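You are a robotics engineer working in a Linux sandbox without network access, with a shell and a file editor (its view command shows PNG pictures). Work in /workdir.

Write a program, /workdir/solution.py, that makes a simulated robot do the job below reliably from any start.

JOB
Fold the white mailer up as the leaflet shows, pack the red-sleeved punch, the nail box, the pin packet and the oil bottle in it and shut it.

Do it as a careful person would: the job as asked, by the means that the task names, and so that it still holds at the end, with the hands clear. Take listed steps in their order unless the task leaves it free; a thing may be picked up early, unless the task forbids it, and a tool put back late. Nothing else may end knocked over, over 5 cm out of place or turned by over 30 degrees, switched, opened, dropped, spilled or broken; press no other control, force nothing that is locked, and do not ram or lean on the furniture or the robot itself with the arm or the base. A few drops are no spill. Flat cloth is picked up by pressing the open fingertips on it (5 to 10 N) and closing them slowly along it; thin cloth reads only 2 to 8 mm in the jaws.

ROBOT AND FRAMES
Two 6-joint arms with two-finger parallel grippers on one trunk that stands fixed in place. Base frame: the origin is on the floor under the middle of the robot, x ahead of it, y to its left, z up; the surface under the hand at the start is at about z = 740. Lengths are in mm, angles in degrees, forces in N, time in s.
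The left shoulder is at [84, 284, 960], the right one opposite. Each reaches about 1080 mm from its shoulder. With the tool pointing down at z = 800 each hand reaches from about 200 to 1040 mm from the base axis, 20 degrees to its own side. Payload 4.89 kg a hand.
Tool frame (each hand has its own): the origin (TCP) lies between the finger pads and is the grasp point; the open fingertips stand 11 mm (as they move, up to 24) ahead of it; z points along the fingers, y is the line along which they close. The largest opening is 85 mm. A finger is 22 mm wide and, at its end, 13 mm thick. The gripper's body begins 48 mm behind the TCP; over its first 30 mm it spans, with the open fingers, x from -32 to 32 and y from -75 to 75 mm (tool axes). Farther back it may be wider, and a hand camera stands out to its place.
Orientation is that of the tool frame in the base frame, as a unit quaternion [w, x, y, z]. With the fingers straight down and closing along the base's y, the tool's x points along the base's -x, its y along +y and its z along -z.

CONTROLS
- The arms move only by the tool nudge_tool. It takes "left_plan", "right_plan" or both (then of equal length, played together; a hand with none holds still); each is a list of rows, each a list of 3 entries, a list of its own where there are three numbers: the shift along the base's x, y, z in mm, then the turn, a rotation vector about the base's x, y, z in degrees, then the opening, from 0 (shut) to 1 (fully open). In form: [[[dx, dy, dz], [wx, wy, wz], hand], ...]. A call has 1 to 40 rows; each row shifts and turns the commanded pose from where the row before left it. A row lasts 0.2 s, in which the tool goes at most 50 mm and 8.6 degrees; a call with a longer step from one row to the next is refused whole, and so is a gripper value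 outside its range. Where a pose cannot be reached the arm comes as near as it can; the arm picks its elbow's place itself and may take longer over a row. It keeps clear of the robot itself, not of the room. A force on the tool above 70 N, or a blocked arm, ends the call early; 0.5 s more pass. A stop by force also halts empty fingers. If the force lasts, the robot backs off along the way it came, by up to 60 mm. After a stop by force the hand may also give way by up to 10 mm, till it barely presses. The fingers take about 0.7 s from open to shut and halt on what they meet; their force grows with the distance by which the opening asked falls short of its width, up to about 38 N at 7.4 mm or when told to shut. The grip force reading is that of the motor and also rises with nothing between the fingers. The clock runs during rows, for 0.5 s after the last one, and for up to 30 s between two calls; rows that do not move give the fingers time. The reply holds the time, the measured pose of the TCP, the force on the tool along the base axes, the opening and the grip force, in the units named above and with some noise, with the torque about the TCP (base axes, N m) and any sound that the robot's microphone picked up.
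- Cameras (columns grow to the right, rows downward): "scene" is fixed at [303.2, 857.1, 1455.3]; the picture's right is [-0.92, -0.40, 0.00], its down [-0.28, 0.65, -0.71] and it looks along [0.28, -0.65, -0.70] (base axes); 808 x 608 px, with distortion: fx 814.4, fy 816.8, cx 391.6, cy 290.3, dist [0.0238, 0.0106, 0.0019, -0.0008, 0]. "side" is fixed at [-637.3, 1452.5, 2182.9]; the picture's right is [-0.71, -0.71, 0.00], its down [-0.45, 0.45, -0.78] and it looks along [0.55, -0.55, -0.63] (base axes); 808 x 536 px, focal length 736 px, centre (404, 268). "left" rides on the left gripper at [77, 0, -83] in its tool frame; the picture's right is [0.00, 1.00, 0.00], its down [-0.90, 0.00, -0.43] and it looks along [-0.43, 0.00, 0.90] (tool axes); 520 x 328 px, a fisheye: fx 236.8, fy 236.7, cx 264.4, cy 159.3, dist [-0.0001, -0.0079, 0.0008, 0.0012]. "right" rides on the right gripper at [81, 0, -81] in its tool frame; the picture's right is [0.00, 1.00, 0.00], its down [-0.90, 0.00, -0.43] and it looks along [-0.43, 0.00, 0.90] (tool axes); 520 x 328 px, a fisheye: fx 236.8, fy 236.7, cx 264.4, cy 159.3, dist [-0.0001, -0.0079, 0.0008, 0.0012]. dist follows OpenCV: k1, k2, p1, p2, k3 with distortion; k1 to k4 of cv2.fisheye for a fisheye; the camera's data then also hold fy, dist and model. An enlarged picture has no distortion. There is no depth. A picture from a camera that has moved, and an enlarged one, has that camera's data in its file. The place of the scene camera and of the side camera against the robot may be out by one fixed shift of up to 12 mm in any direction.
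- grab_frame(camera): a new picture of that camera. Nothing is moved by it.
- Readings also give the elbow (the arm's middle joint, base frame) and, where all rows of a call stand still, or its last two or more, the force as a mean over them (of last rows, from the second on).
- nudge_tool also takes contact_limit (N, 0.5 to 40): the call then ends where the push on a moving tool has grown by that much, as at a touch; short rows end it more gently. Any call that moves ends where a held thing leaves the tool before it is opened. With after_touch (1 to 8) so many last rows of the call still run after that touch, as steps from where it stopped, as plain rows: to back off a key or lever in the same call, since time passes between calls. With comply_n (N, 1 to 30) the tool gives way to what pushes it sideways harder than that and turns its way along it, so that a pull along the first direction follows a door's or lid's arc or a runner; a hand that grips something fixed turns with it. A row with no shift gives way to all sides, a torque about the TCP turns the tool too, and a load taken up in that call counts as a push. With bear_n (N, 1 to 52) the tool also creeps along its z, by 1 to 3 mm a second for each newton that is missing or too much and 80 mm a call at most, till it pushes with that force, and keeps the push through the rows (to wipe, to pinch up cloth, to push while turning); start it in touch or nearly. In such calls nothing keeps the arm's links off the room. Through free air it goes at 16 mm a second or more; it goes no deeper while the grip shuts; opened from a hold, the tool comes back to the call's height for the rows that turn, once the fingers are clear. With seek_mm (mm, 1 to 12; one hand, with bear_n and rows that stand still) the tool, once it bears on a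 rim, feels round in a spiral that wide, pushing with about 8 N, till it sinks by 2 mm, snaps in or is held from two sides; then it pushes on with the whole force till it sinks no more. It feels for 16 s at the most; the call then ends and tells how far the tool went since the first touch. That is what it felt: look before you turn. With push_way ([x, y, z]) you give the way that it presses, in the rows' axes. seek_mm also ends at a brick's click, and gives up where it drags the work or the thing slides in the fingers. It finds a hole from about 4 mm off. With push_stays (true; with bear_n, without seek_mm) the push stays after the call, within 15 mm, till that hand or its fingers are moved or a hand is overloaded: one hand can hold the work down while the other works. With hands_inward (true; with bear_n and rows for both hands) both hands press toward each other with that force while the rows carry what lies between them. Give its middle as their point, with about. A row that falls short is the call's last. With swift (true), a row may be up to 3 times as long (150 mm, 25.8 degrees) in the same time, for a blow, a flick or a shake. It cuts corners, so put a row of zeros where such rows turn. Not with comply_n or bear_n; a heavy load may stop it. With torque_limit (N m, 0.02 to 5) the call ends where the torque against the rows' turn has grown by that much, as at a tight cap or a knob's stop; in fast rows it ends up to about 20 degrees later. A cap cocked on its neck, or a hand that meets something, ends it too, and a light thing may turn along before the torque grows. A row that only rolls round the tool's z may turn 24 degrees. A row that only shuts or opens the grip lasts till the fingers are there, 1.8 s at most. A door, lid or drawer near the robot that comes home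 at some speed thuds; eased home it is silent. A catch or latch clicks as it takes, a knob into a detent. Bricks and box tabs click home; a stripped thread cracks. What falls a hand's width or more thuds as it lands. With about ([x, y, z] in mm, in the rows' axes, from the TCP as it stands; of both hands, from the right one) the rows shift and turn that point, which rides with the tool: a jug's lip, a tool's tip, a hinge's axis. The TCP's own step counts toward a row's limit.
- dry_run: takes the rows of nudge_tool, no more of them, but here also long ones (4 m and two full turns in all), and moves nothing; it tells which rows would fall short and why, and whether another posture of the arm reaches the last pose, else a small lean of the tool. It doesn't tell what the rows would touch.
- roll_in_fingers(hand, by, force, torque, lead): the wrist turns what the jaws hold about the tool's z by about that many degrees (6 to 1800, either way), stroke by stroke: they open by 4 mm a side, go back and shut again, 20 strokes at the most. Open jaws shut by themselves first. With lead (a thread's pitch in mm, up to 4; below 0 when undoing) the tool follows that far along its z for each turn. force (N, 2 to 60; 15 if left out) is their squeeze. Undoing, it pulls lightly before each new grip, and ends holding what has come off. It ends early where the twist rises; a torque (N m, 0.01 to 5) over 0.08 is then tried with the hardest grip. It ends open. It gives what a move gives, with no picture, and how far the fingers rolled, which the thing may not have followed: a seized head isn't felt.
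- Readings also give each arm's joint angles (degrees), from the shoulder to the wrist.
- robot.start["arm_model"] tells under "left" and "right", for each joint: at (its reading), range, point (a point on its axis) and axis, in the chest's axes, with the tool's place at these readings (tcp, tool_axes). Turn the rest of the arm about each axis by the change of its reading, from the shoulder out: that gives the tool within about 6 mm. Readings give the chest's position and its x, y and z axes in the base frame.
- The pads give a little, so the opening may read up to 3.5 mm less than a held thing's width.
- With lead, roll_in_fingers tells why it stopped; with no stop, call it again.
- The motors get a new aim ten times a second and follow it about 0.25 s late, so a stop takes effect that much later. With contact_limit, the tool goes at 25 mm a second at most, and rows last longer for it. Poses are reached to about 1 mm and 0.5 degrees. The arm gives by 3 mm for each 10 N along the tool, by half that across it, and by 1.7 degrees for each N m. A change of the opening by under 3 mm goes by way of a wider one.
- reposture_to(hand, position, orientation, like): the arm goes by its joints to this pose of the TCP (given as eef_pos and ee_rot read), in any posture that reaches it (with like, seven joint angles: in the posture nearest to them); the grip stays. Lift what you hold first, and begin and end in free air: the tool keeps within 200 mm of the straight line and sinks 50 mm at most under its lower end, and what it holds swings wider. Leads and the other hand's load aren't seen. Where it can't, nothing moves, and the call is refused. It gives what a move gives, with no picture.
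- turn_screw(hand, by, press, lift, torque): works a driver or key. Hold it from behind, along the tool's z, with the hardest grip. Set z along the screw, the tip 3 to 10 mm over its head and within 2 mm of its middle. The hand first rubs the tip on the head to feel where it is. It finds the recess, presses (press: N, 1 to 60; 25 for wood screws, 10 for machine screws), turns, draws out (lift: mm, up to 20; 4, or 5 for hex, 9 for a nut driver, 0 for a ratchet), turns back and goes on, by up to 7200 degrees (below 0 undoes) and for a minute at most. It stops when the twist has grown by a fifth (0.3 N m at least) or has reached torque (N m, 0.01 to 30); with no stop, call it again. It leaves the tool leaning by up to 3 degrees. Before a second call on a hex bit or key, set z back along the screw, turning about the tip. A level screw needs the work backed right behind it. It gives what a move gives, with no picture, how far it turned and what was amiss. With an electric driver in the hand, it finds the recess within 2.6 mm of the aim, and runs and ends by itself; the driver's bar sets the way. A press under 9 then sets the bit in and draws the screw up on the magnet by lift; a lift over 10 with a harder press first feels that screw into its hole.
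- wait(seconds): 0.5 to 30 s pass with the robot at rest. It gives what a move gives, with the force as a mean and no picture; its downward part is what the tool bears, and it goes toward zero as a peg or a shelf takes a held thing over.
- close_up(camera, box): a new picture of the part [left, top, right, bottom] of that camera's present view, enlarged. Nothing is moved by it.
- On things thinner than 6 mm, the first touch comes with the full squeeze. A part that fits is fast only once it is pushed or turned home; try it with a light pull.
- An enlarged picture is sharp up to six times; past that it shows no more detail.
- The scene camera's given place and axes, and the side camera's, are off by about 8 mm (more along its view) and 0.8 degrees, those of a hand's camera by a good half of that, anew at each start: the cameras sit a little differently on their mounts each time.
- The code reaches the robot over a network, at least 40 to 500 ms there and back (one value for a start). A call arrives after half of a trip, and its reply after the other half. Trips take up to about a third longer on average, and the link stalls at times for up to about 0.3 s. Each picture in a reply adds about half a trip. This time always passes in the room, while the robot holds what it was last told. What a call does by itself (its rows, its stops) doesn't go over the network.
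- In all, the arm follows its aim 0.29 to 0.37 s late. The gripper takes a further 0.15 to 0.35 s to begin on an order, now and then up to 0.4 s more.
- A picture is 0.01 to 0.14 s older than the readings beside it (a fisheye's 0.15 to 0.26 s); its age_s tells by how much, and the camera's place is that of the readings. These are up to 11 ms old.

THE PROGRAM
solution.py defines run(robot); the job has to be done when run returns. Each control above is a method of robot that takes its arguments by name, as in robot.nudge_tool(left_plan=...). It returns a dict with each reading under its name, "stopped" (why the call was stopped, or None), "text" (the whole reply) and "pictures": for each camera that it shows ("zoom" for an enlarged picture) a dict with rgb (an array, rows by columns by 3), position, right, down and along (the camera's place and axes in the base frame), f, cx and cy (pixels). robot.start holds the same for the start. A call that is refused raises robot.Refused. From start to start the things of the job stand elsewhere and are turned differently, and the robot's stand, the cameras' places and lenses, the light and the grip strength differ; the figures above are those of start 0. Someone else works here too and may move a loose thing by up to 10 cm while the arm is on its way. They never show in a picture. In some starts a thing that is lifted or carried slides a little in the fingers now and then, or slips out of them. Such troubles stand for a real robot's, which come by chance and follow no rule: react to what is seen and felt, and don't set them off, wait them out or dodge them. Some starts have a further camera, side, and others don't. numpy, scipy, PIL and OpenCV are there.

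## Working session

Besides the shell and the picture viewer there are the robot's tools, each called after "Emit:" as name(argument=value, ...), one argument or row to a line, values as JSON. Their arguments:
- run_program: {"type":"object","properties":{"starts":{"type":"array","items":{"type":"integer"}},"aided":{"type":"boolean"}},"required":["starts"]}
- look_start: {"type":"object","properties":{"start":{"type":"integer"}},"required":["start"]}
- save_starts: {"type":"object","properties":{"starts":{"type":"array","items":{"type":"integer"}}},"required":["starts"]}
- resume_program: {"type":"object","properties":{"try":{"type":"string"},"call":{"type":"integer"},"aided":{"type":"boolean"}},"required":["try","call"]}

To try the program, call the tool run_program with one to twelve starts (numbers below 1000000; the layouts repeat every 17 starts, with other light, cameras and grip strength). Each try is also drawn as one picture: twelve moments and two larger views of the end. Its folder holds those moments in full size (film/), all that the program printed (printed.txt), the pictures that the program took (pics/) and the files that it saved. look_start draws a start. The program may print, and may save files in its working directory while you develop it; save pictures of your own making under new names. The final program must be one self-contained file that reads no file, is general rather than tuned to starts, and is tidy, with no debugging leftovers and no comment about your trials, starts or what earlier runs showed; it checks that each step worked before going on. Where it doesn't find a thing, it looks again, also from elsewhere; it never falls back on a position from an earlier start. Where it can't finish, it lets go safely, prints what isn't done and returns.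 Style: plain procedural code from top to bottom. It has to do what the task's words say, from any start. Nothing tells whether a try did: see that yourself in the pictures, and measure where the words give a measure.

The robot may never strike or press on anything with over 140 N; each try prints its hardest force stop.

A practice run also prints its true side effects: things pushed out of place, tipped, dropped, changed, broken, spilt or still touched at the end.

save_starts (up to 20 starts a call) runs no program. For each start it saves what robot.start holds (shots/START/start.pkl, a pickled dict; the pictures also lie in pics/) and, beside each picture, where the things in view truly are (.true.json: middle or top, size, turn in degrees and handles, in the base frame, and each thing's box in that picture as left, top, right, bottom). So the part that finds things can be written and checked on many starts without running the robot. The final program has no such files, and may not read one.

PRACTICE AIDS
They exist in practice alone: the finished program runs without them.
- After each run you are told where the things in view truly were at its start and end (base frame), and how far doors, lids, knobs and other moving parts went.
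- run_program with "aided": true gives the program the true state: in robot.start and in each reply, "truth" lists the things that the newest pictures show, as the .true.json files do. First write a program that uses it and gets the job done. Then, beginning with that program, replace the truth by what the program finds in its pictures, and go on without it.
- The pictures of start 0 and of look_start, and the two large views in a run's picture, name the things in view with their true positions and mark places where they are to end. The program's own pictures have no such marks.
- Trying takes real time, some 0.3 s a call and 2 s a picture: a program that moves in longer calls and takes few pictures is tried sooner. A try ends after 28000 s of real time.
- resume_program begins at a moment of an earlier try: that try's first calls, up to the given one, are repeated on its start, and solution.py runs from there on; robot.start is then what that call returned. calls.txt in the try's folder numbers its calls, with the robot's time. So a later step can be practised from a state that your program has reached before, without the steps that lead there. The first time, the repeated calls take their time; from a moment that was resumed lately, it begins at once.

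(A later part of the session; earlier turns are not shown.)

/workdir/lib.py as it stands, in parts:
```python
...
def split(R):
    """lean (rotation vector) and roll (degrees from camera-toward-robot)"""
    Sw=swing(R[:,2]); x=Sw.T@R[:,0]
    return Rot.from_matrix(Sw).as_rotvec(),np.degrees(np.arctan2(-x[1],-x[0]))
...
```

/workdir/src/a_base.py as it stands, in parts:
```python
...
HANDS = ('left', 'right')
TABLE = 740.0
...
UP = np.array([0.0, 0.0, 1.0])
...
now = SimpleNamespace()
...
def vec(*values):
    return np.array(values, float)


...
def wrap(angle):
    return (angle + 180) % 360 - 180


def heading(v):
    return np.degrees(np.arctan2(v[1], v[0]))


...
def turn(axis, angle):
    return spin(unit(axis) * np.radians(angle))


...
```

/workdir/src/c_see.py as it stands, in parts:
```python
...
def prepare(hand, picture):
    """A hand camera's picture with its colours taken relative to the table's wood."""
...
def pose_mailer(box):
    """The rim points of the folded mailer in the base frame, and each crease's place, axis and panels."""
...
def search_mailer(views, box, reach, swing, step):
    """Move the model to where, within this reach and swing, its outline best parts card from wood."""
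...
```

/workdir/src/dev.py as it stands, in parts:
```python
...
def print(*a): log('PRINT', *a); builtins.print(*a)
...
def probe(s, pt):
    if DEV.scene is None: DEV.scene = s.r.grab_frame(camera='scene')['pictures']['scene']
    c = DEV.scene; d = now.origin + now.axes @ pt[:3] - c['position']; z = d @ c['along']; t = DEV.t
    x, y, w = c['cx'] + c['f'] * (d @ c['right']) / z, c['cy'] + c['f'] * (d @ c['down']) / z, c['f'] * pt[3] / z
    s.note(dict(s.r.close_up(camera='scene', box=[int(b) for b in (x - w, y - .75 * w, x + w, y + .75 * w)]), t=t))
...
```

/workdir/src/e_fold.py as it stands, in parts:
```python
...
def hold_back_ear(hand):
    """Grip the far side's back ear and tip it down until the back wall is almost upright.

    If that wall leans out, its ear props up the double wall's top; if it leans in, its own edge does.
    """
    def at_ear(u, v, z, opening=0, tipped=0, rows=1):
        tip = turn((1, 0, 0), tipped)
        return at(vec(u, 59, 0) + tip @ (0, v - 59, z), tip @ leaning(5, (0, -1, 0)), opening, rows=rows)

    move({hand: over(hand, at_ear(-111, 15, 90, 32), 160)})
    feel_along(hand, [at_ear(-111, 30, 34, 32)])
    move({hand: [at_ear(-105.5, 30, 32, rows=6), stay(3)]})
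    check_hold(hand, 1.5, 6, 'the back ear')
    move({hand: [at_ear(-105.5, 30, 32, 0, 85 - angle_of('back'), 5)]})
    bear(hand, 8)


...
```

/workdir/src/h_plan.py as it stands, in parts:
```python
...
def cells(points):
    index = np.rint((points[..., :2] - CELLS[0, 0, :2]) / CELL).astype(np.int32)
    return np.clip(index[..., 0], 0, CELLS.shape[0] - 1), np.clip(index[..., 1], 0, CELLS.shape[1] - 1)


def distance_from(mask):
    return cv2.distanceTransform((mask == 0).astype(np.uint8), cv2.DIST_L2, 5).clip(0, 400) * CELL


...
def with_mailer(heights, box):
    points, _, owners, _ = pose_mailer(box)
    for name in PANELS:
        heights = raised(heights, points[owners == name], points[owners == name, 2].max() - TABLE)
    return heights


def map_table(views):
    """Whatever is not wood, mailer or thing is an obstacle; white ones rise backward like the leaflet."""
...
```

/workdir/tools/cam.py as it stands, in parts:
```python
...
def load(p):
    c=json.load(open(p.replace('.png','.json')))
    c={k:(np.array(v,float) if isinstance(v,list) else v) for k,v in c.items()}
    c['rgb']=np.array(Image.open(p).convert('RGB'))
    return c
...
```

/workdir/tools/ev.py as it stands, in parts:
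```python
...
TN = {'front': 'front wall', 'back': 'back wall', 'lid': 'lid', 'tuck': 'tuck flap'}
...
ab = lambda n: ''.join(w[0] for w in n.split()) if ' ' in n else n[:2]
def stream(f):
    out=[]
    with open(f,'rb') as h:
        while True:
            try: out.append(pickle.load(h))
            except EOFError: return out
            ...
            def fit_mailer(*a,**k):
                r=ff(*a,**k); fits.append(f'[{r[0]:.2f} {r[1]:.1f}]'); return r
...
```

Emit:
resume_program(
  try="051_start12",
  call=200,
  aided=true,
)

```text
start 12: the program ran to its end; ended at 611 s after 45 calls; force stops 0; side effects: none; picture: runs/057_start12/film.png
truly, at the start (base frame, mm): white mailer middle [706.0, -139.0, 741.0], turned 145.0 degrees; red-sleeved punch middle [604.0, -452.0, 762.0], turned -14.0 degrees; white mailer inside top [704.0, -142.0, 743.0], turned 145.0 degrees; nail box middle [468.0, 220.0, 751.0], turned 148.0 degrees; pin packet middle [640.0, 320.0, 749.0], turned -161.0 degrees; oil bottle middle [572.0, 220.0, 749.0], turned -25.0 degrees; leaflet middle [883.0, 281.0, 873.0], turned -90.0 degrees; white mailer right lid wing middle [506.0, -216.0, 741.0], turned to 0.0 degrees (shut 90.0, open 0.0); white mailer right back ear middle [548.0, -136.0, 741.0], turned to 0.0 degrees (shut 90.0, open 0.0); white mailer lid middle [604.0, -284.0, 741.0], turned to -0.0 degrees (shut 90.0, open 0.0); white mailer tuck flap middle [556.0, -353.0, 741.0], turned to -0.0 degrees (shut 90.0, open 0.0); white mailer back wall middle [655.0, -212.0, 741.0], turned to -0.0 degrees (shut 90.0, open 0.0); white mailer right outer wall middle [592.0, -59.0, 741.0], turned to -0.0 degrees (shut 90.0, open 0.0); white mailer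 right wall top middle [565.0, -40.0, 741.0], turned to 0.0 degrees (shut 90.0, open 0.0); white mailer right inner wall middle [537.0, -21.0, 741.0], turned to 0.0 degrees (shut 90.0, open 0.0); white mailer left lid wing middle [702.0, -354.0, 741.0], turned to 0.0 degrees (shut 90.0, open 0.0)
truly, at the end (base frame, mm): white mailer middle [549.0, -5.0, 741.0], turned -90.0 degrees; red-sleeved punch middle [604.0, -452.0, 762.0], turned -14.0 degrees; white mailer inside top [553.0, -5.0, 743.0], turned -90.0 degrees; nail box middle [458.0, 343.0, 751.0], turned -150.0 degrees; pin packet middle [640.0, 320.0, 749.0], turned -161.0 degrees; oil bottle middle [655.0, 201.0, 749.0], turned -90.0 degrees; white mailer right lid wing middle [626.0, -125.0, 859.0], turned to 0.2 degrees (shut 90.0, open 0.0); white mailer left lid wing middle [627.0, 114.0, 859.0], turned to 0.2 degrees (shut 90.0, open 0.0); white mailer right inner wall middle [548.0, -193.0, 798.0], turned to 1.0 degrees (shut 90.0, open 0.0); white mailer tuck flap middle [639.0, -6.0, 942.0], turned to 0.9 degrees (shut 90.0, open 0.0); white mailer left inner wall middle [549.0, 126.0, 803.0], turned to 67.4 degrees (shut 90.0, open 0.0); white mailer left wall top middle [549.0, 151.0, 784.0], turned to 41.6 degrees (shut 90.0, open 0.0); white mailer right wall top middle [548.0, -167.0, 778.0], turned to 0.9 degrees (shut 90.0, open 0.0); white mailer right front ear middle [512.0, -112.0, 773.0], turned to 86.9 degrees (shut 90.0, open 0.0); white mailer left front ear middle [513.0, 102.0, 773.0], turned to 85.4 degrees (shut 90.0, open 0.0); white mailer lid middle [627.0, -6.0, 858.0], turned to 0.4 degrees (shut 90.0, open 0.0)
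truly, parts that move: white mailer right lid wing turns from 90 (shut) to 0 (open) degrees: 0 at the start, 0 to 0 on the way, 0 at the end; white mailer right back ear turns from 90 (shut) to 0 (open) degrees: 0 at the start, 0 to 0 on the way, 0 at the end; white mailer lid turns from 90 (shut) to 0 (open) degrees: -0 at the start, -0 to -0 on the way, -0 at the end; white mailer tuck flap turns from 90 (shut) to 0 (open) degrees: -0 at the start, -0 to -0 on the way, -0 at the end; white mailer back wall turns from 90 (shut) to 0 (open) degrees: -0 at the start, -0 to -0 on the way, -0 at the end; white mailer right outer wall turns from 90 (shut) to 0 (open) degrees: -0 at the start, -0 to -0 on the way, -0 at the end; white mailer right wall top turns from 90 (shut) to 0 (open) degrees: 0 at the start, 0 to 0 on the way, 0 at the end; white mailer right inner wall turns from 90 (shut) to 0 (open) degrees: 0 at the start, 0 to 0 on the way, 0 at the end
roll_side: the left hand met something in its way
roll_side: the left hand met something in its way
roll_side: the left hand met something in its way
STOP not folded far enough: right outer, right top, right inner
```

```bash
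cd /workdir; ./lg 057 220; ./tr 057 200 260 200
```

```text
057_start12 12:52
209 548s    * roll_side:947<real_run:1645<run:1638 row 10 (left hand): the held thing left the tool; the commanded pose 
211 555s    * roll_side:950<real_run:1645<run:1638 row 13 (left hand): the held thing left the tool; the commanded pose 
222 576s look at 542,-0 -90.7 err 0.4,-1.9,0.6 0.3 ba=81/80 lbe=89/79 lo=51/50 lt=35/38 li=71/67 rfe=77/87 rbe=67/80 [0.90 0.7]
224 582s    * feel_along:256<hold_left_wall:895<roll_side:937 row 1 (left hand): the force on the tool changed by as much as was as
224 582s PRINT roll_side: the left hand met something in its way
230 588s look at 545,-3 -90.2 err 0.0,-0.6,0.6 -0.2 lbe=89/77 rfe=77/87 rbe=68/80 ro=37/37 rt=0/1 ri=1/1 [0.88 0.7]
232 593s    * feel_along:256<hold_left_wall:895<roll_side:937 row 1 (left hand): the force on the tool changed by as much as was as
232 593s PRINT roll_side: the left hand met something in its way
237 599s look at 546,-3 -90.3 err -0.8,-0.9,0.8 -0.3 lbe=89/76 rfe=77/87 rbe=69/80 ro=36/37 rt=-4/1 ri=7/1 [0.80 0.7]
239 604s    * feel_along:256<hold_left_wall:895<roll_side:937 row 1 (left hand): the force on the tool changed by as much as was as
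239 604s PRINT roll_side: the left hand met something in its way
244 610s look at 548,-6 -90.1 err 1.0,-0.8,0.8 -0.1 lbe=89/75 rfe=77/87 rbe=69/80 ro=36/37 rt=-2/1 ri=5/1 [0.81 0.7]
244 610s PRINT STOP not folded far enough: right outer, right top, right inner
roll_side: the left hand met something in its way
roll_side: the left hand met something in its way
roll_side: the left hand met something in its way
STOP not folded far enough: right outer, right top, right inner
201 hold_back_ear:910<roll_side:937<real_run:1645 |R 113,17,90 w32.0 F-1,1,-1 M-2,2,1 y-90 t0 fr80 ba74 rfe87 rbe80 ro38
202 feel_along:256<hold_back_ear:911<roll_side:937 |R 110,30,34 w32.0 F0,0,-1 M-2,2,1 y-90 t0 fr80 ba74 rfe87 rbe80 ro38
203 hold_back_ear:912<roll_side:937<real_run:1645 |R 105,32,32 w2.8 F0,0,1 M0,4,2 y-90 t0 fr80 ba74 rfe87 rbe90 ro38
204 hold_back_ear:914<roll_side:937<real_run:1645 |R 105,27,30 w2.8 F0,0,-0 M0,3,2 y-91 t1 fr80 ba79 rfe87 rbe89 ro38
205 bear:262<hold_back_ear:915<roll_side:937 |R 106,28,27 w2.8 F1,-3,9 M0,4,2 y-91 t0 fr80 ba80 rfe87 rbe89 ro38
206 roll_side:939<real_run:1645 |L -120,1,69 w38.0 F0,2,7 |r 106,28,28 w3.5 F3,-3,9 M2,4,1 y-90 t0 lfe91 lbe90 lo89 lt62 li17 rfe87 rbe90 ro37
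207 bear:262<roll_side:942<real_run:1645 |L -119,0,62 w40.4 F7,-2,19 |r 106,28,28 w3.5 F2,-3,7 M1,4,1 y-90 t0 lfe88 lbe88 lo85 lt80 li19 rfe87 rbe90 ro37
208 roll_side:943<real_run:1645 |L -84,-3,43 w60.8 F2,1,4 |r 106,28,28 w3.5 F2,-2,8 M1,3,1 y-90 t0 lfe98 lbe99 lo91 lt72 li34 rfe87 rbe90 ro37
209 roll_side:947<real_run:1645 |L -94,-2,21 w43.5 F-3,-1,0 |r 106,28,27 w3.5 F0,-1,8 M-1,4,2 y-90 t0 lfe89 lbe90 lo89 lt67 li102 rfe87 rbe89 ro37
210 roll_side:947<real_run:1645 |L -96,0,20 w39.9 F2,-1,2 |r 106,28,27 w2.9 F-1,0,7 M0,5,2 y-90 t0 lfe90 lbe90 lo90 lt67 li110 rfe87 rbe89 ro37
211 roll_side:950<real_run:1645 |L -106,2,26 w9.6 F-3,0,0 |r 105,28,26 w2.9 F-1,-1,8 M-1,6,2 y-91 t0 lfe90 lbe90 lo90 lt67 li113 rfe87 rbe89 ro37
212 roll_side:950<real_run:1645 |L -105,-1,25 w9.2 F-3,-1,4 |r 106,29,25 w2.9 F1,2,7 M1,5,2 y-90 t0 lfe90 lbe90 lo90 lt67 li113 rfe87 rbe90 ro37
213 roll_side:952<real_run:1645 |L -105,-1,25 w9.2 F-5,-7,24 |r 106,29,25 w2.9 F0,1,8 M1,5,1 y-90 t0 lfe90 lbe90 lo90 lt67 li113 rfe87 rbe90 ro37
214 roll_side:954<real_run:1645 |L -102,-2,70 w0.1 F0,0,0 |r 105,28,25 w2.9 F0,-1,8 M0,6,2 y-91 t0 lfe87 lbe81 lo50 lt44 li73 rfe87 rbe89 ro37
215 bear:262<roll_side:957<real_run:1645 |L -101,-1,67 w0.1 F2,-3,9 |r 105,28,25 w2.9 F0,-1,7 M0,6,1 y-91 t0 lfe87 lbe82 lo51 lt43 li75 rfe87 rbe89 ro37
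216 bear:262<roll_side:957<real_run:1645 |L -100,-1,67 w0.1 F3,-5,21 |r 105,28,26 w2.9 F-1,0,6 M0,6,1 y-91 t0 lfe87 lbe84 lo52 lt39 li79 rfe87 rbe89 ro37
217 bear:262<roll_side:957<real_run:1645 |L -98,-1,66 w0.1 F3,-6,37 |r 105,27,25 w2.9 F-2,0,8 M0,6,1 y-91 t0 lfe90 lbe87 lo54 lt34 li84 rfe87 rbe89 ro37
218 roll_side:958<real_run:1645 |L -107,-3,80 w0.1 F0,0,-0 |r 105,27,25 w2.9 F0,-1,8 M0,6,2 y-91 t0 lfe85 lbe82 lo50 lt38 li67 rfe87 rbe89 ro37
219 let_go:282<roll_side:959<real_run:1645 |l -107,-3,80 w0.1 F1,1,0 |R 107,26,130 w14.2 F0,0,-0 M-1,6,1 y-91 t0 lfe85 lbe79 lo50 lt38 li67 rbe80
223 hold_left_wall:894<roll_side:937<attempt:307 |L -110,-15,84 w34.2 F1,0,-0 M0,2,1 y-91 t0 fr84 ba81 lfe85 lbe79 lo50 lt38 li67
224 feel_along:256<hold_left_wall:895<roll_side:937 |L -107,-11,62 w34.2 F0,-1,1 M3,4,1 y-90 t0 fr84 ba80 lfe85 lbe77 lo43 lt50 li68
227 withdraw:298 |L -105,-19,171 w44.4 F0,0,0 M3,4,1 y-90 t0 fr84 ba80 lfe85 lbe77 lo44 lt42 li67
231 hold_left_wall:894<roll_side:937<attempt:307 |L -102,-17,82 w33.5 F0,0,-0 M0,1,1 y-90 t0 fr84 ba80 lfe85 lbe77 lo44 lt42 li67
232 feel_along:256<hold_left_wall:895<roll_side:937 |L -103,-11,62 w34.0 F-1,1,3 M1,2,1 y-91 t0 fr84 ba81 lfe85 lbe76 lo40 lt46 li73
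234 withdraw:298 |L -105,-20,179 w44.1 F0,0,0 M1,2,1 y-90 t0 fr84 ba81 lfe85 lbe76 lo42 lt42 li67
238 hold_left_wall:894<roll_side:937<attempt:307 |L -107,-15,88 w34.3 F1,0,0 M1,1,1 y-90 t0 fr84 ba81 lfe85 lbe76 lo42 lt42 li67
239 feel_along:256<hold_left_wall:895<roll_side:937 |L -108,-11,61 w34.6 F0,0,1 M2,3,1 y-90 t0 fr84 ba81 lfe85 lbe74 lo38 lt48 li72
241 withdraw:298 |L -108,-21,170 w44.2 F0,-1,0 M2,3,1 y-90 t0 fr84 ba81 lfe85 lbe75 lo39 lt42 li67
```

```bash
cd /workdir; sed -i "s/0, 85 - angle_of('back'), 5)/0, 86 - angle_of('back'), 5)/" src/e_fold.py; ./mk2 src/dev.py
```

```text
1641 solution.py
```

Emit:
run_program(
  starts=[10],
  aided=true,
)

```text
start 10: the program ran to its end; ended at 91 s after 50 calls; force stops 0; side effects: none; picture: runs/058_start10/film.png
truly, at the start (base frame, mm): white mailer middle [650.0, -16.0, 743.0], turned -44.0 degrees; red-sleeved punch middle [500.0, -309.0, 762.0], turned 8.0 degrees; white mailer inside top [653.0, -13.0, 745.0], turned -44.0 degrees; nail box middle [463.0, 291.0, 751.0], turned 98.0 degrees; pin packet middle [528.0, 397.0, 749.0], turned -179.0 degrees; oil bottle middle [644.0, 333.0, 749.0], turned -32.0 degrees; white mailer right front ear middle [682.0, -171.0, 745.0], turned to -0.0 degrees (shut 90.0, open 0.0); white mailer right wall top middle [774.0, -137.0, 744.0], turned to -0.5 degrees (shut 90.0, open 0.0); white mailer right inner wall middle [798.0, -160.0, 743.0], turned to -0.1 degrees (shut 90.0, open 0.0); white mailer right outer wall middle [750.0, -113.0, 744.0], turned to -1.5 degrees (shut 90.0, open 0.0); white mailer front wall middle [588.0, -80.0, 743.0], turned to 0.1 degrees (shut 90.0, open 0.0); punch rest middle [500.0, -308.0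, 745.0], turned 8.0 degrees; white mailer right back ear middle [805.0, -44.0, 745.0], turned to -0.3 degrees (shut 90.0, open 0.0); leaflet middle [844.0, 379.0, 873.0], turned -91.0 degrees; white mailer left lid wing middle [689.0, 195.0, 742.0], turned to -0.0 degrees (shut 90.0, open 0.0); white mailer back wall middle [713.0, 48.0, 743.0], turned to 0.2 degrees (shut 90.0, open 0.0)
truly, at the end (base frame, mm): white mailer middle [553.0, 19.0, 744.0], turned -17.0 degrees; red-sleeved punch middle [500.0, -309.0, 762.0], turned 8.0 degrees; white mailer inside top [554.0, 23.0, 745.0], turned -17.0 degrees; nail box middle [417.0, 253.0, 751.0], turned 156.0 degrees; pin packet middle [397.0, 305.0, 749.0], turned 155.0 degrees; oil bottle middle [456.0, 279.0, 749.0], turned -25.0 degrees; white mailer lid middle [605.0, 189.0, 748.0], turned to 3.2 degrees (shut 90.0, open 0.0); white mailer tuck flap middle [630.0, 269.0, 753.0], turned to 0.6 degrees (shut 90.0, open 0.0); white mailer front wall middle [527.0, -66.0, 744.0], turned to 0.0 degrees (shut 90.0, open 0.0); white mailer right front ear middle [653.0, -103.0, 746.0], turned to -0.1 degrees (shut 90.0, open 0.0); white mailer left lid wing middle [491.0, 225.0, 744.0], turned to -2.4 degrees (shut 90.0, open 0.0); white mailer back wall middle [580.0, 105.0, 744.0], turned to 0.3 degrees (shut 90.0, open 0.0); white mailer right outer wall middle [686.0, -21.0, 746.0], turned to -0.8 degrees (shut 90.0, open 0.0); white mailer left back ear middle [454.0, 142.0, 742.0], turned to 0.9 degrees (shut 90.0, open 0.0); white mailer right lid wing middle [720.0, 155.0, 750.0], turned to -0.1 degrees (shut 90.0, open 0.0); white mailer right wall top middle [719.0, -31.0, 746.0], turned to -0.2 degrees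 (shut 90.0, open 0.0)
truly, parts that move: white mailer right front ear turns from 90 (shut) to 0 (open) degrees: -0 at the start, -0 to -0 on the way, -0 at the end; white mailer right wall top turns from 90 (shut) to 0 (open) degrees: -0.5 at the start, -0.5 to -0.5 on the way, -0.5 at the end; white mailer right inner wall turns from 90 (shut) to 0 (open) degrees: -0.1 at the start, -0.1 to -0.1 on the way, -0.1 at the end; white mailer right outer wall turns from 90 (shut) to 0 (open) degrees: -1.5 at the start, -1.5 to -1.5 on the way, -1.5 at the end; white mailer front wall turns from 90 (shut) to 0 (open) degrees: 0.1 at the start, 0.1 to 0.1 on the way, 0.1 at the end; white mailer right back ear turns from 90 (shut) to 0 (open) degrees: -0.3 at the start, -0.3 to -0.3 on the way, -0.3 at the end; white mailer left lid wing turns from 90 (shut) to 0 (open) degrees: -0 at the start, -0 to -0 on the way, -0 at the end; white mailer back wall turns from 90 (shut) to 0 (open) degrees: 0.2 at the start, 0.2 to 0.2 on the way, 0.2 at the end
Stopped because the blank was not seen clearly. Not done: folding the mailer, packing the punch, packing the nail box, packing the pin packet, packing the oil bottle, shutting the lid.
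```

```bash
cd /workdir; ./lg 058 200
```

```text
058_start10 13:00
48 89s calibrate at 552,11 -19.8 err 6.8,-2.3,7.7 -0.8  [0.97 2.7] [0.81 0.5] [0.75 0.5] [0.87 0.7] [0.88 0.7] [0.54 1.1] [0.55 0.9] [0.79 0.6] [0.79 0.6] [0.64 0.6] [0.64 0.6]
50 89s PRINT Stopped because the blank was not seen clearly. Not done: folding the mailer, packing the punch, packing the nail box, packing the pin packet, packing the oil bottle, shutting the lid.
Stopped because the blank was not seen clearly. Not done: folding the mailer, packing the punch, packing the nail box, packing the pin packet, packing the oil bottle, shutting the lid.
```

```bash
cd /workdir; cat > tools/vt.py <<'E'
import sys; run=sys.argv[1]; sys.argv=['x']
exec(open('tools/ev.py').read().split("if __name__")[0])
for r in stream(glob.glob(f'runs/{run}*/data.pkl')[0]):
    if r['kind']=='view' and r['hand']=='left':
        m=r['T']['white mailer']; print(r['n'], round(r['t'],1), m['centre'], m['yaw'], m['tilt'], {ab(n):round(r['T'][t]['now']) for n,t in TN.items() if t in r['T'] and abs(r['T'][t]['now'])>1.6}, [r['T'][n]['centre'][:2] for n in ('nail box','pin packet','oil bottle')])
E
python3 tools/vt.py 058; cat tools/sheet.py; ls runs/058*/pics | grep png | tr '\n' ' '
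```

```text
import sys,glob,os
from PIL import Image, ImageDraw
# sheet.py rundir pattern cols width [first last]
d=sys.argv[1]
if not os.path.isdir(d): d=sorted(glob.glob(f'/workdir/runs/{d}*'))[-1]
fs=sorted(glob.glob(f'{d}/pics/*{sys.argv[2]}*.png')); cols=int(sys.argv[3]); w=int(sys.argv[4])
if len(sys.argv)>5: fs=[f for f in fs if int(sys.argv[5])<=int(os.path.basename(f).split('_')[0])<=int(sys.argv[6])]
ims=[Image.open(f) for f in fs]; h=int(w*ims[0].size[1]/ims[0].size[0])
W=Image.new('RGB',(cols*w,h*((len(ims)+cols-1)//cols)))
for j,(f,im) in enumerate(zip(fs,ims)):
    im=im.resize((w,h),Image.LANCZOS); ImageDraw.Draw(im).text((3,3),os.path.basename(f)[:-4],fill=(255,255,0)); W.paste(im,((j%cols)*w,(j//cols)*h))
W.save('/workdir/v/s.png'); print(d,len(fs),W.size)
000_left.png 000_right.png 000_scene.png 000_side.png 002_left.png 003_right.png 006_left.png 007_right.png 010_left.png 011_right.png 013_left.png 014_right.png 017_left.png 018_right.png 022_left.png 023_right.png 025_left.png 027_right.png 029_left.png 031_right.png 034_left.png 035_right.png 037_left.png 038_right.png 041_left.png 042_right.png 046_left.png 047_right.png 049_left.png 050_right.png 053_left.png 054_right.png 058_left.png 059_right.png 061_left.png 062_right.png 064_scene.png 065_zoom.png Traceback (most recent call last):
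  File "/workdir/tools/vt.py", line 3, in <module>
    for r in stream(glob.glob(f'runs/{run}*/data.pkl')[0]):
                    ~~~~~~~~~~~~~~~~~~~~~~~~~~~~~~~~~~^^^
IndexError: list index out of range
```

View /workdir/runs/058_start10/film.png

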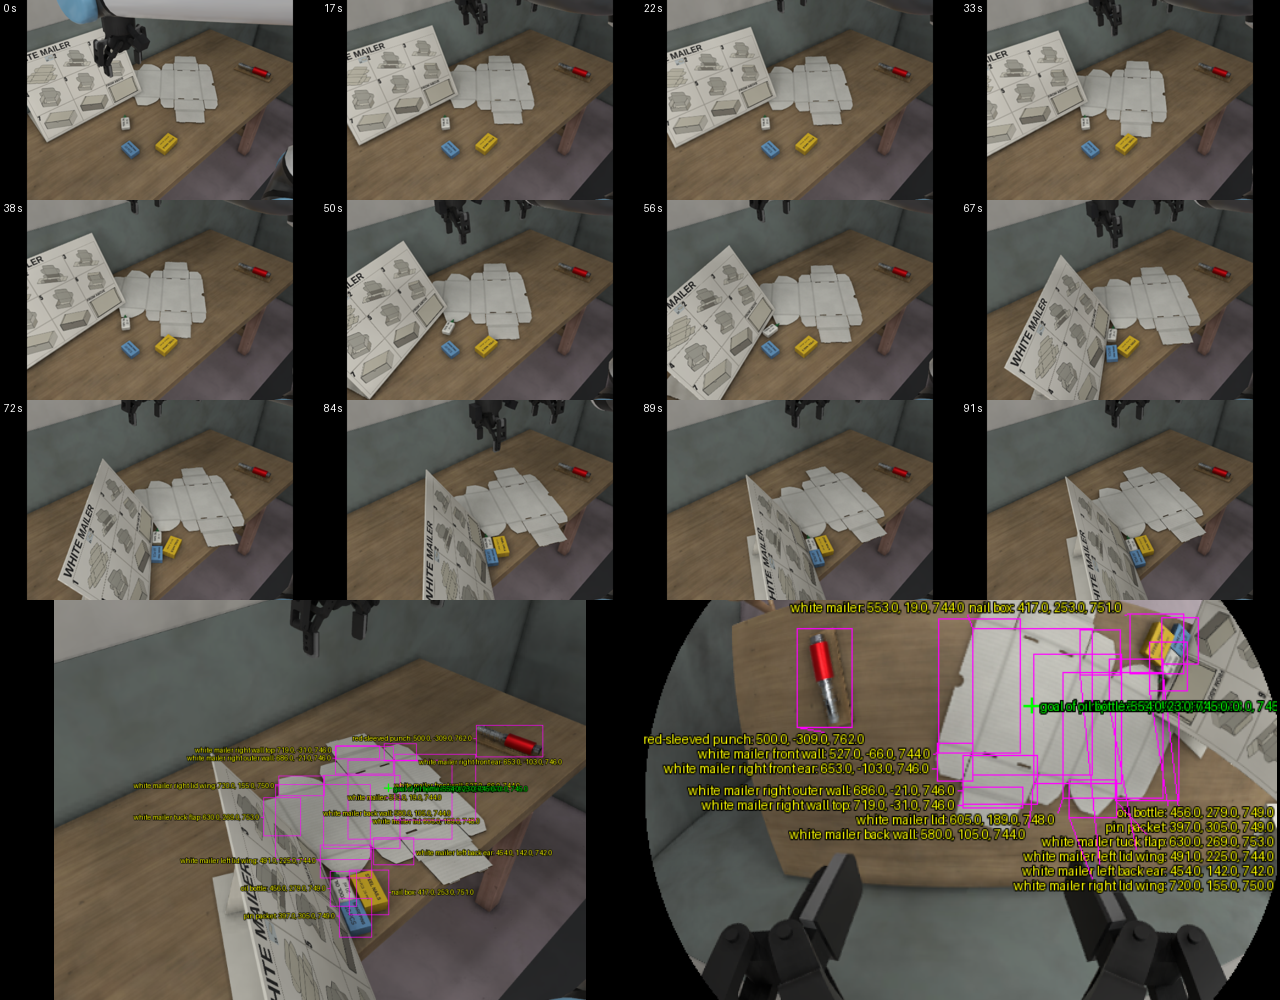

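```bash
cd /workdir; ls -la runs/058*/ runs/055*/ | head -40; cat runs/058*/trace.txt | cut -c1-200 | sed -E 's/<.*M/ M/'; cat runs/058*/calls.txt | grep nudge | tr '\n' ';'; sed -n '28,44p' runs/055*/calls.txt | tr '\n' ';'
```

```text
runs/055_start7/:
total 40928
drwxr-xr-x  4 agent agent     4096 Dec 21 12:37 .
drwxr-xr-x 71 agent agent     4096 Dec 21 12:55 ..
-rw-r--r--  1 agent agent     7272 Jan  1  1970 calls.txt
-rw-r--r--  1 agent agent 40227379 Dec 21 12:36 data.pkl
drwxr-xr-x  2 agent agent     4096 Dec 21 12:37 film
-rw-r--r--  1 agent agent  1383678 Jan  1  1970 film.png
-rw-r--r--  1 agent agent     3176 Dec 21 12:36 log.txt
drwxr-xr-x  2 agent agent     4096 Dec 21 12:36 pics
-rw-r--r--  1 agent agent      235 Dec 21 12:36 printed.txt
-rw-r--r--  1 agent agent    77811 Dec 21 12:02 solution.py
-rw-r--r--  1 agent agent   138960 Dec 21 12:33 states.pkl
-rw-r--r--  1 agent agent    34299 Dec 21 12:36 trace.txt

runs/058_start10/:
total 17624
drwxr-xr-x  4 agent agent     4096 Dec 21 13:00 .
drwxr-xr-x 71 agent agent     4096 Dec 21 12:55 ..
-rw-r--r--  1 agent agent     1035 Jan  1  1970 calls.txt
-rw-r--r--  1 agent agent 16554155 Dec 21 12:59 data.pkl
drwxr-xr-x  2 agent agent     4096 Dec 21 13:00 film
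-rw-r--r--  1 agent agent  1374528 Jan  1  1970 film.png
-rw-r--r--  1 agent agent      375 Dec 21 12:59 log.txt
drwxr-xr-x  2 agent agent     4096 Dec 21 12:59 pics
-rw-r--r--  1 agent agent      185 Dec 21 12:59 printed.txt
-rw-r--r--  1 agent agent    78454 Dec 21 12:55 solution.py
-rw-r--r--  1 agent agent     1929 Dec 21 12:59 trace.txt
1 go_to:639 M655,-13,743 y-43 t1 
4 go_to:639 M-3,13,-5 y-43 t1 tu8
7 go_to:639 M-8,19,-3 y-41 t2 tu6 lbe2
10 go_to:639 M-12,27,-5 y-40 t2 
13 go_to:639 M-15,25,-0 y-38 t4 li2 lbe3
16 go_to:639 M-62,33,1 y-46 t3 li2 lbe3
19 go_to:639 M-65,37,-0 y-45 t2 li2 lbe2
22 go_to:639 M-7,6,-6 y-43 t2 li2
25 go_to:639 M-13,-10,-6 y-41 t2 li3 lw-2
28 go_to:639 M-24,-43,-7 y-40 t2 li3
31 go_to:639 M-14,-40,-5 y-39 t1 li3
34 go_to:639 M-16,-70,-6 y-36 t1 li3 lw-2
37 go_to:639 M-22,-77,-5 y-35 t1 li4 lw-2
40 go_to:639 M-11,-12,-2 y-30 t1 li3 lw-2
43 go_to:639 M-9,-14,-2 y-25 t1 li3 lw-2
46 go_to:639 M3,-3,-3 y-20 t1 li3 lw-2
1 2.9 s nudge_tool;4 9.7 s nudge_tool;7 16.5 s nudge_tool;10 21.1 s nudge_tool;13 26.5 s nudge_tool;16 33.1 s nudge_tool;19 38.0 s nudge_tool;22 43.5 s nudge_tool;25 50.0 s nudge_tool;28 54.9 s nudge_tool;31 60.3 s nudge_tool;34 67.1 s nudge_tool;37 71.7 s nudge_tool;40 77.1 s nudge_tool;43 83.8 s nudge_tool;46 88.6 s nudge_tool;28 58.5 s nudge_tool;29 61.6 s nudge_tool;30 63.4 s nudge_tool;31 65.7 s nudge_tool;32 72.2 s nudge_tool;33 77.7 s nudge_tool;34 80.8 s nudge_tool;35 85.8 s nudge_tool;36 86.2 s grab_frame;37 87.0 s grab_frame;38 93.5 s nudge_tool;39 94.0 s grab_frame;40 94.8 s grab_frame;41 99.2 s nudge_tool;42 99.7 s grab_frame;43 100.3 s grab_frame;44 104.6 s nudge_tool;
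```

```bash
cd /workdir; python3 - <<'E'
from PIL import Image
fs=['002_left','018_right','025_left','037_left','049_left','061_left']
W=Image.new('RGB',(1560,656))
for i,f in enumerate(fs): W.paste(Image.open(f'runs/058_start10/pics/{f}.png'),((i%3)*520,(i//3)*328))
W.save('v/s.png')
E
```

```text
(no output)
```

View /workdir/v/s.png

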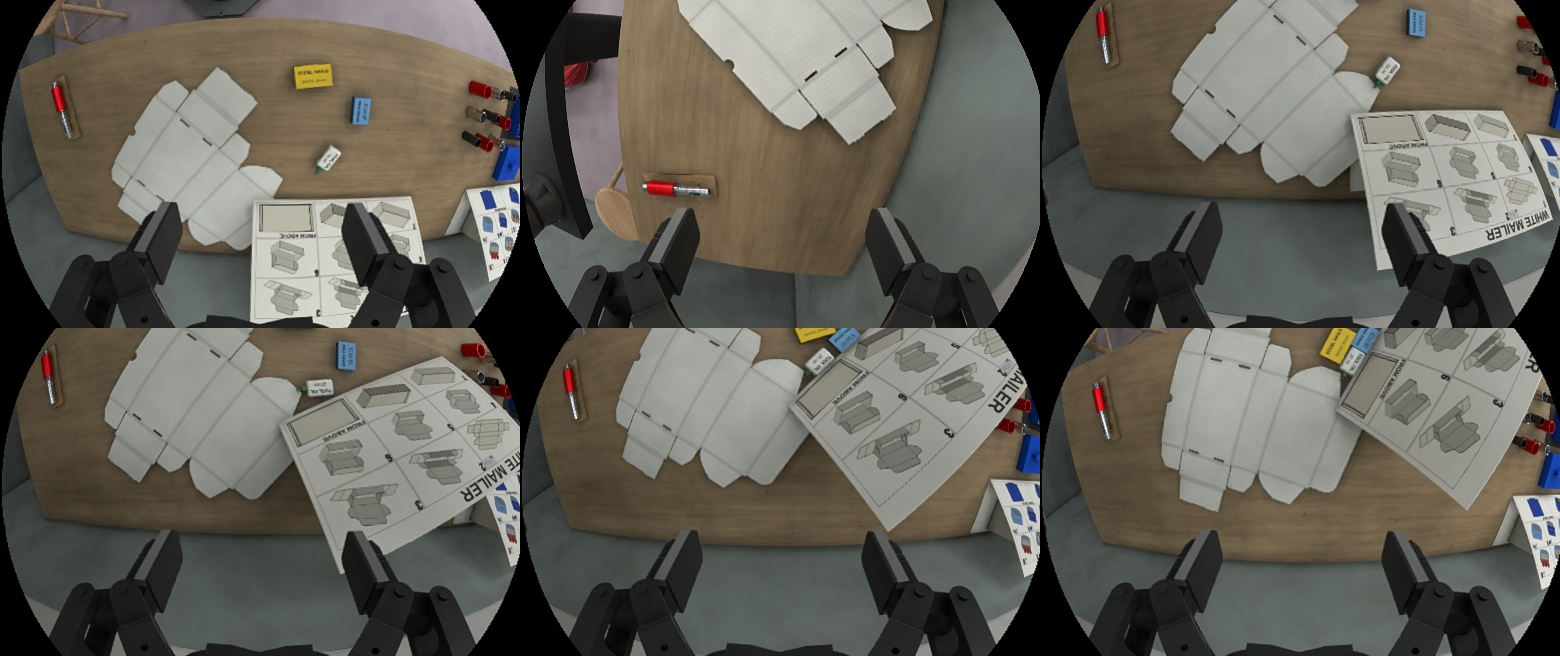

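```bash
cd /workdir; sed -i 's/^import sys; run=sys.argv\[1\]; sys.argv=\[.x.\]/import sys; RUN=sys.argv[1]/; s/{run}/{RUN}/' tools/vt.py; python3 tools/vt.py 058 | head -8; ls shots; cat > /tmp/q.py <<'E'
import sys
exec(open('tools/ev.py').read().split("if __name__")[0])
import json
tiles=[]
for s in range(17):
    st=pickle.load(open(f'shots/{s}/start.pkl','rb'))
    now.wood={}; now.mount={h:np.zeros(6) for h in HANDS}; now.calibrated=False; now.things={}
    t0=time.process_time()
    V=[prepare(h,st['pictures'][h]) for h in HANDS]
    now.box = SimpleNamespace(origin=vec(640, 0, TABLE), axes=np.eye(3), folds={})
    search_mailer(V[1:], now.box, 300, 180, 15); search_mailer(V, now.box, 18, 6, 6)
    r=fit_mailer(V, now.box, {}, rise=6); t1=time.process_time()
    map_table(V); t2=time.process_time()
    T=json.load(open(glob.glob(f'shots/{s}/pics/*right.true.json')[0])); T=T if isinstance(T,list) else T['things']
    m=[t for t in T if t['name']=='white mailer']
    e=turn(UP,m[0]['yaw']).T@(now.box.origin-m[0]['centre']) if m else np.zeros(3)
    print(s,np.round(r,2),e.round(1),round(wrap(heading(now.box.axes[:,0])-m[0]['yaw']),1) if m else '',f'{t1-t0:.1f} {t2-t1:.1f}',distance_from(now.fixed)[cells(pose_mailer(now.box)[0])].min())
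    im=np.dstack([np.clip(now.fixed*1.0+60*(now.fixed>0),0,255),40*(now.inland>0),200*(with_mailer(now.fixed*0,now.box)>0)]).astype(np.uint8)[::-1,::-1][20:190,30:320].copy()
    cv2.putText(im,str(s),(3,14),0,.5,(255,255,0)); tiles.append(im)
tiles.append(tiles[0]*0)
Image.fromarray(np.vstack([np.hstack(tiles[i:i+6][:6]) for i in (0,6,12)])).save('v/s.png')
E
python3 /tmp/q.py
```

```text
2 2.9 [655.0, -13.0, 743.0] -43.0 1 {} [[463.0, 291.0], [528.0, 397.0], [644.0, 333.0]]
5 9.7 [658.0, -4.0, 744.0] -43.0 1 {'tu': 8} [[463.0, 291.0], [528.0, 397.0], [644.0, 333.0]]
8 16.5 [658.0, 4.0, 746.0] -41.0 2 {'li': 2, 'tu': 6, 'lbe': 2} [[463.0, 291.0], [528.0, 397.0], [644.0, 333.0]]
11 21.1 [661.0, 13.0, 744.0] -40.0 2 {'tu': 5} [[463.0, 291.0], [528.0, 397.0], [644.0, 333.0]]
14 26.5 [663.0, 33.0, 748.0] -39.0 3 {'li': 2, 'lbe': 3, 'lo': 2} [[463.0, 291.0], [528.0, 397.0], [644.0, 333.0]]
17 33.1 [633.0, 69.0, 747.0] -46.0 3 {'li': 3, 'lbe': 3, 'lo': 2} [[463.0, 292.0], [528.0, 397.0], [644.0, 333.0]]
20 38.0 [634.0, 75.0, 746.0] -45.0 2 {'li': 2, 'lbe': 2, 'lw': -2, 'lo': 2} [[460.0, 295.0], [528.0, 397.0], [642.0, 333.0]]
23 43.5 [636.0, 79.0, 746.0] -43.0 2 {'li': 3, 'lbe': 2, 'lw': -2, 'lo': 2} [[458.0, 297.0], [528.0, 397.0], [630.0, 335.0]]
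0
1
10
11
12
13
14
15
16
2
3
4
5
6
7
8
9
0 [1.   2.45] [ 1.8 -3.9 -0.8] -0.1 1.9 0.0 17.9845
1 [0.99 2.57] [-1.1  2.8 -8.9] -0.1 1.7 0.0 0.0
2 [0.99 2.55] [-1.9 -2.8  0.1] -0.3 1.7 0.0 14.0
3 [1.   2.53] [-2.3  2.5 -1.9] 0.2 1.6 0.0 76.89149
4 [0.99 2.54] [-2.4  7.1 -6.1] 0.4 1.5 0.0 0.0
5 [1.   2.58] [-5.4 -2.   5.5] -0.0 1.6 0.0 15.0
6 [1.02 2.46] [-3.5  4.   4.1] 0.1 1.6 0.0 68.92249
7 [0.99 2.51] [-3.3 -3.3  1.2] -0.2 1.7 0.0 14.0
8 [0.99 2.56] [-1.2 -2.7  0.4] -0.4 1.7 0.0 14.0
9 [1.   2.51] [2.  3.4 1.2] 0.1 1.5 0.0 31.968998
10 [1.   2.51] [ 0.5 -2.8  4.5] -0.3 1.5 0.0 14.0
11 [1.02 2.53] [0.6 4.5 3.1] 0.1 1.6 0.0 14.0
12 [1.01 2.63] [6.4 2.  1. ] 0.0 1.8 0.0 70.0
13 [1.   2.54] [ 2.   2.1 -1.5] 0.2 1.6 0.0 17.9845
14 [1.   2.64] [2.1 0.7 0. ] -0.3 1.8 0.0 14.0
15 [0.99 2.43] [ 1.5  4.1 -4.2] -0.2 1.7 0.0 14.0
16 [1.   2.49] [4.5 0.5 2.1] -0.5 1.4 0.0 39.9535
```

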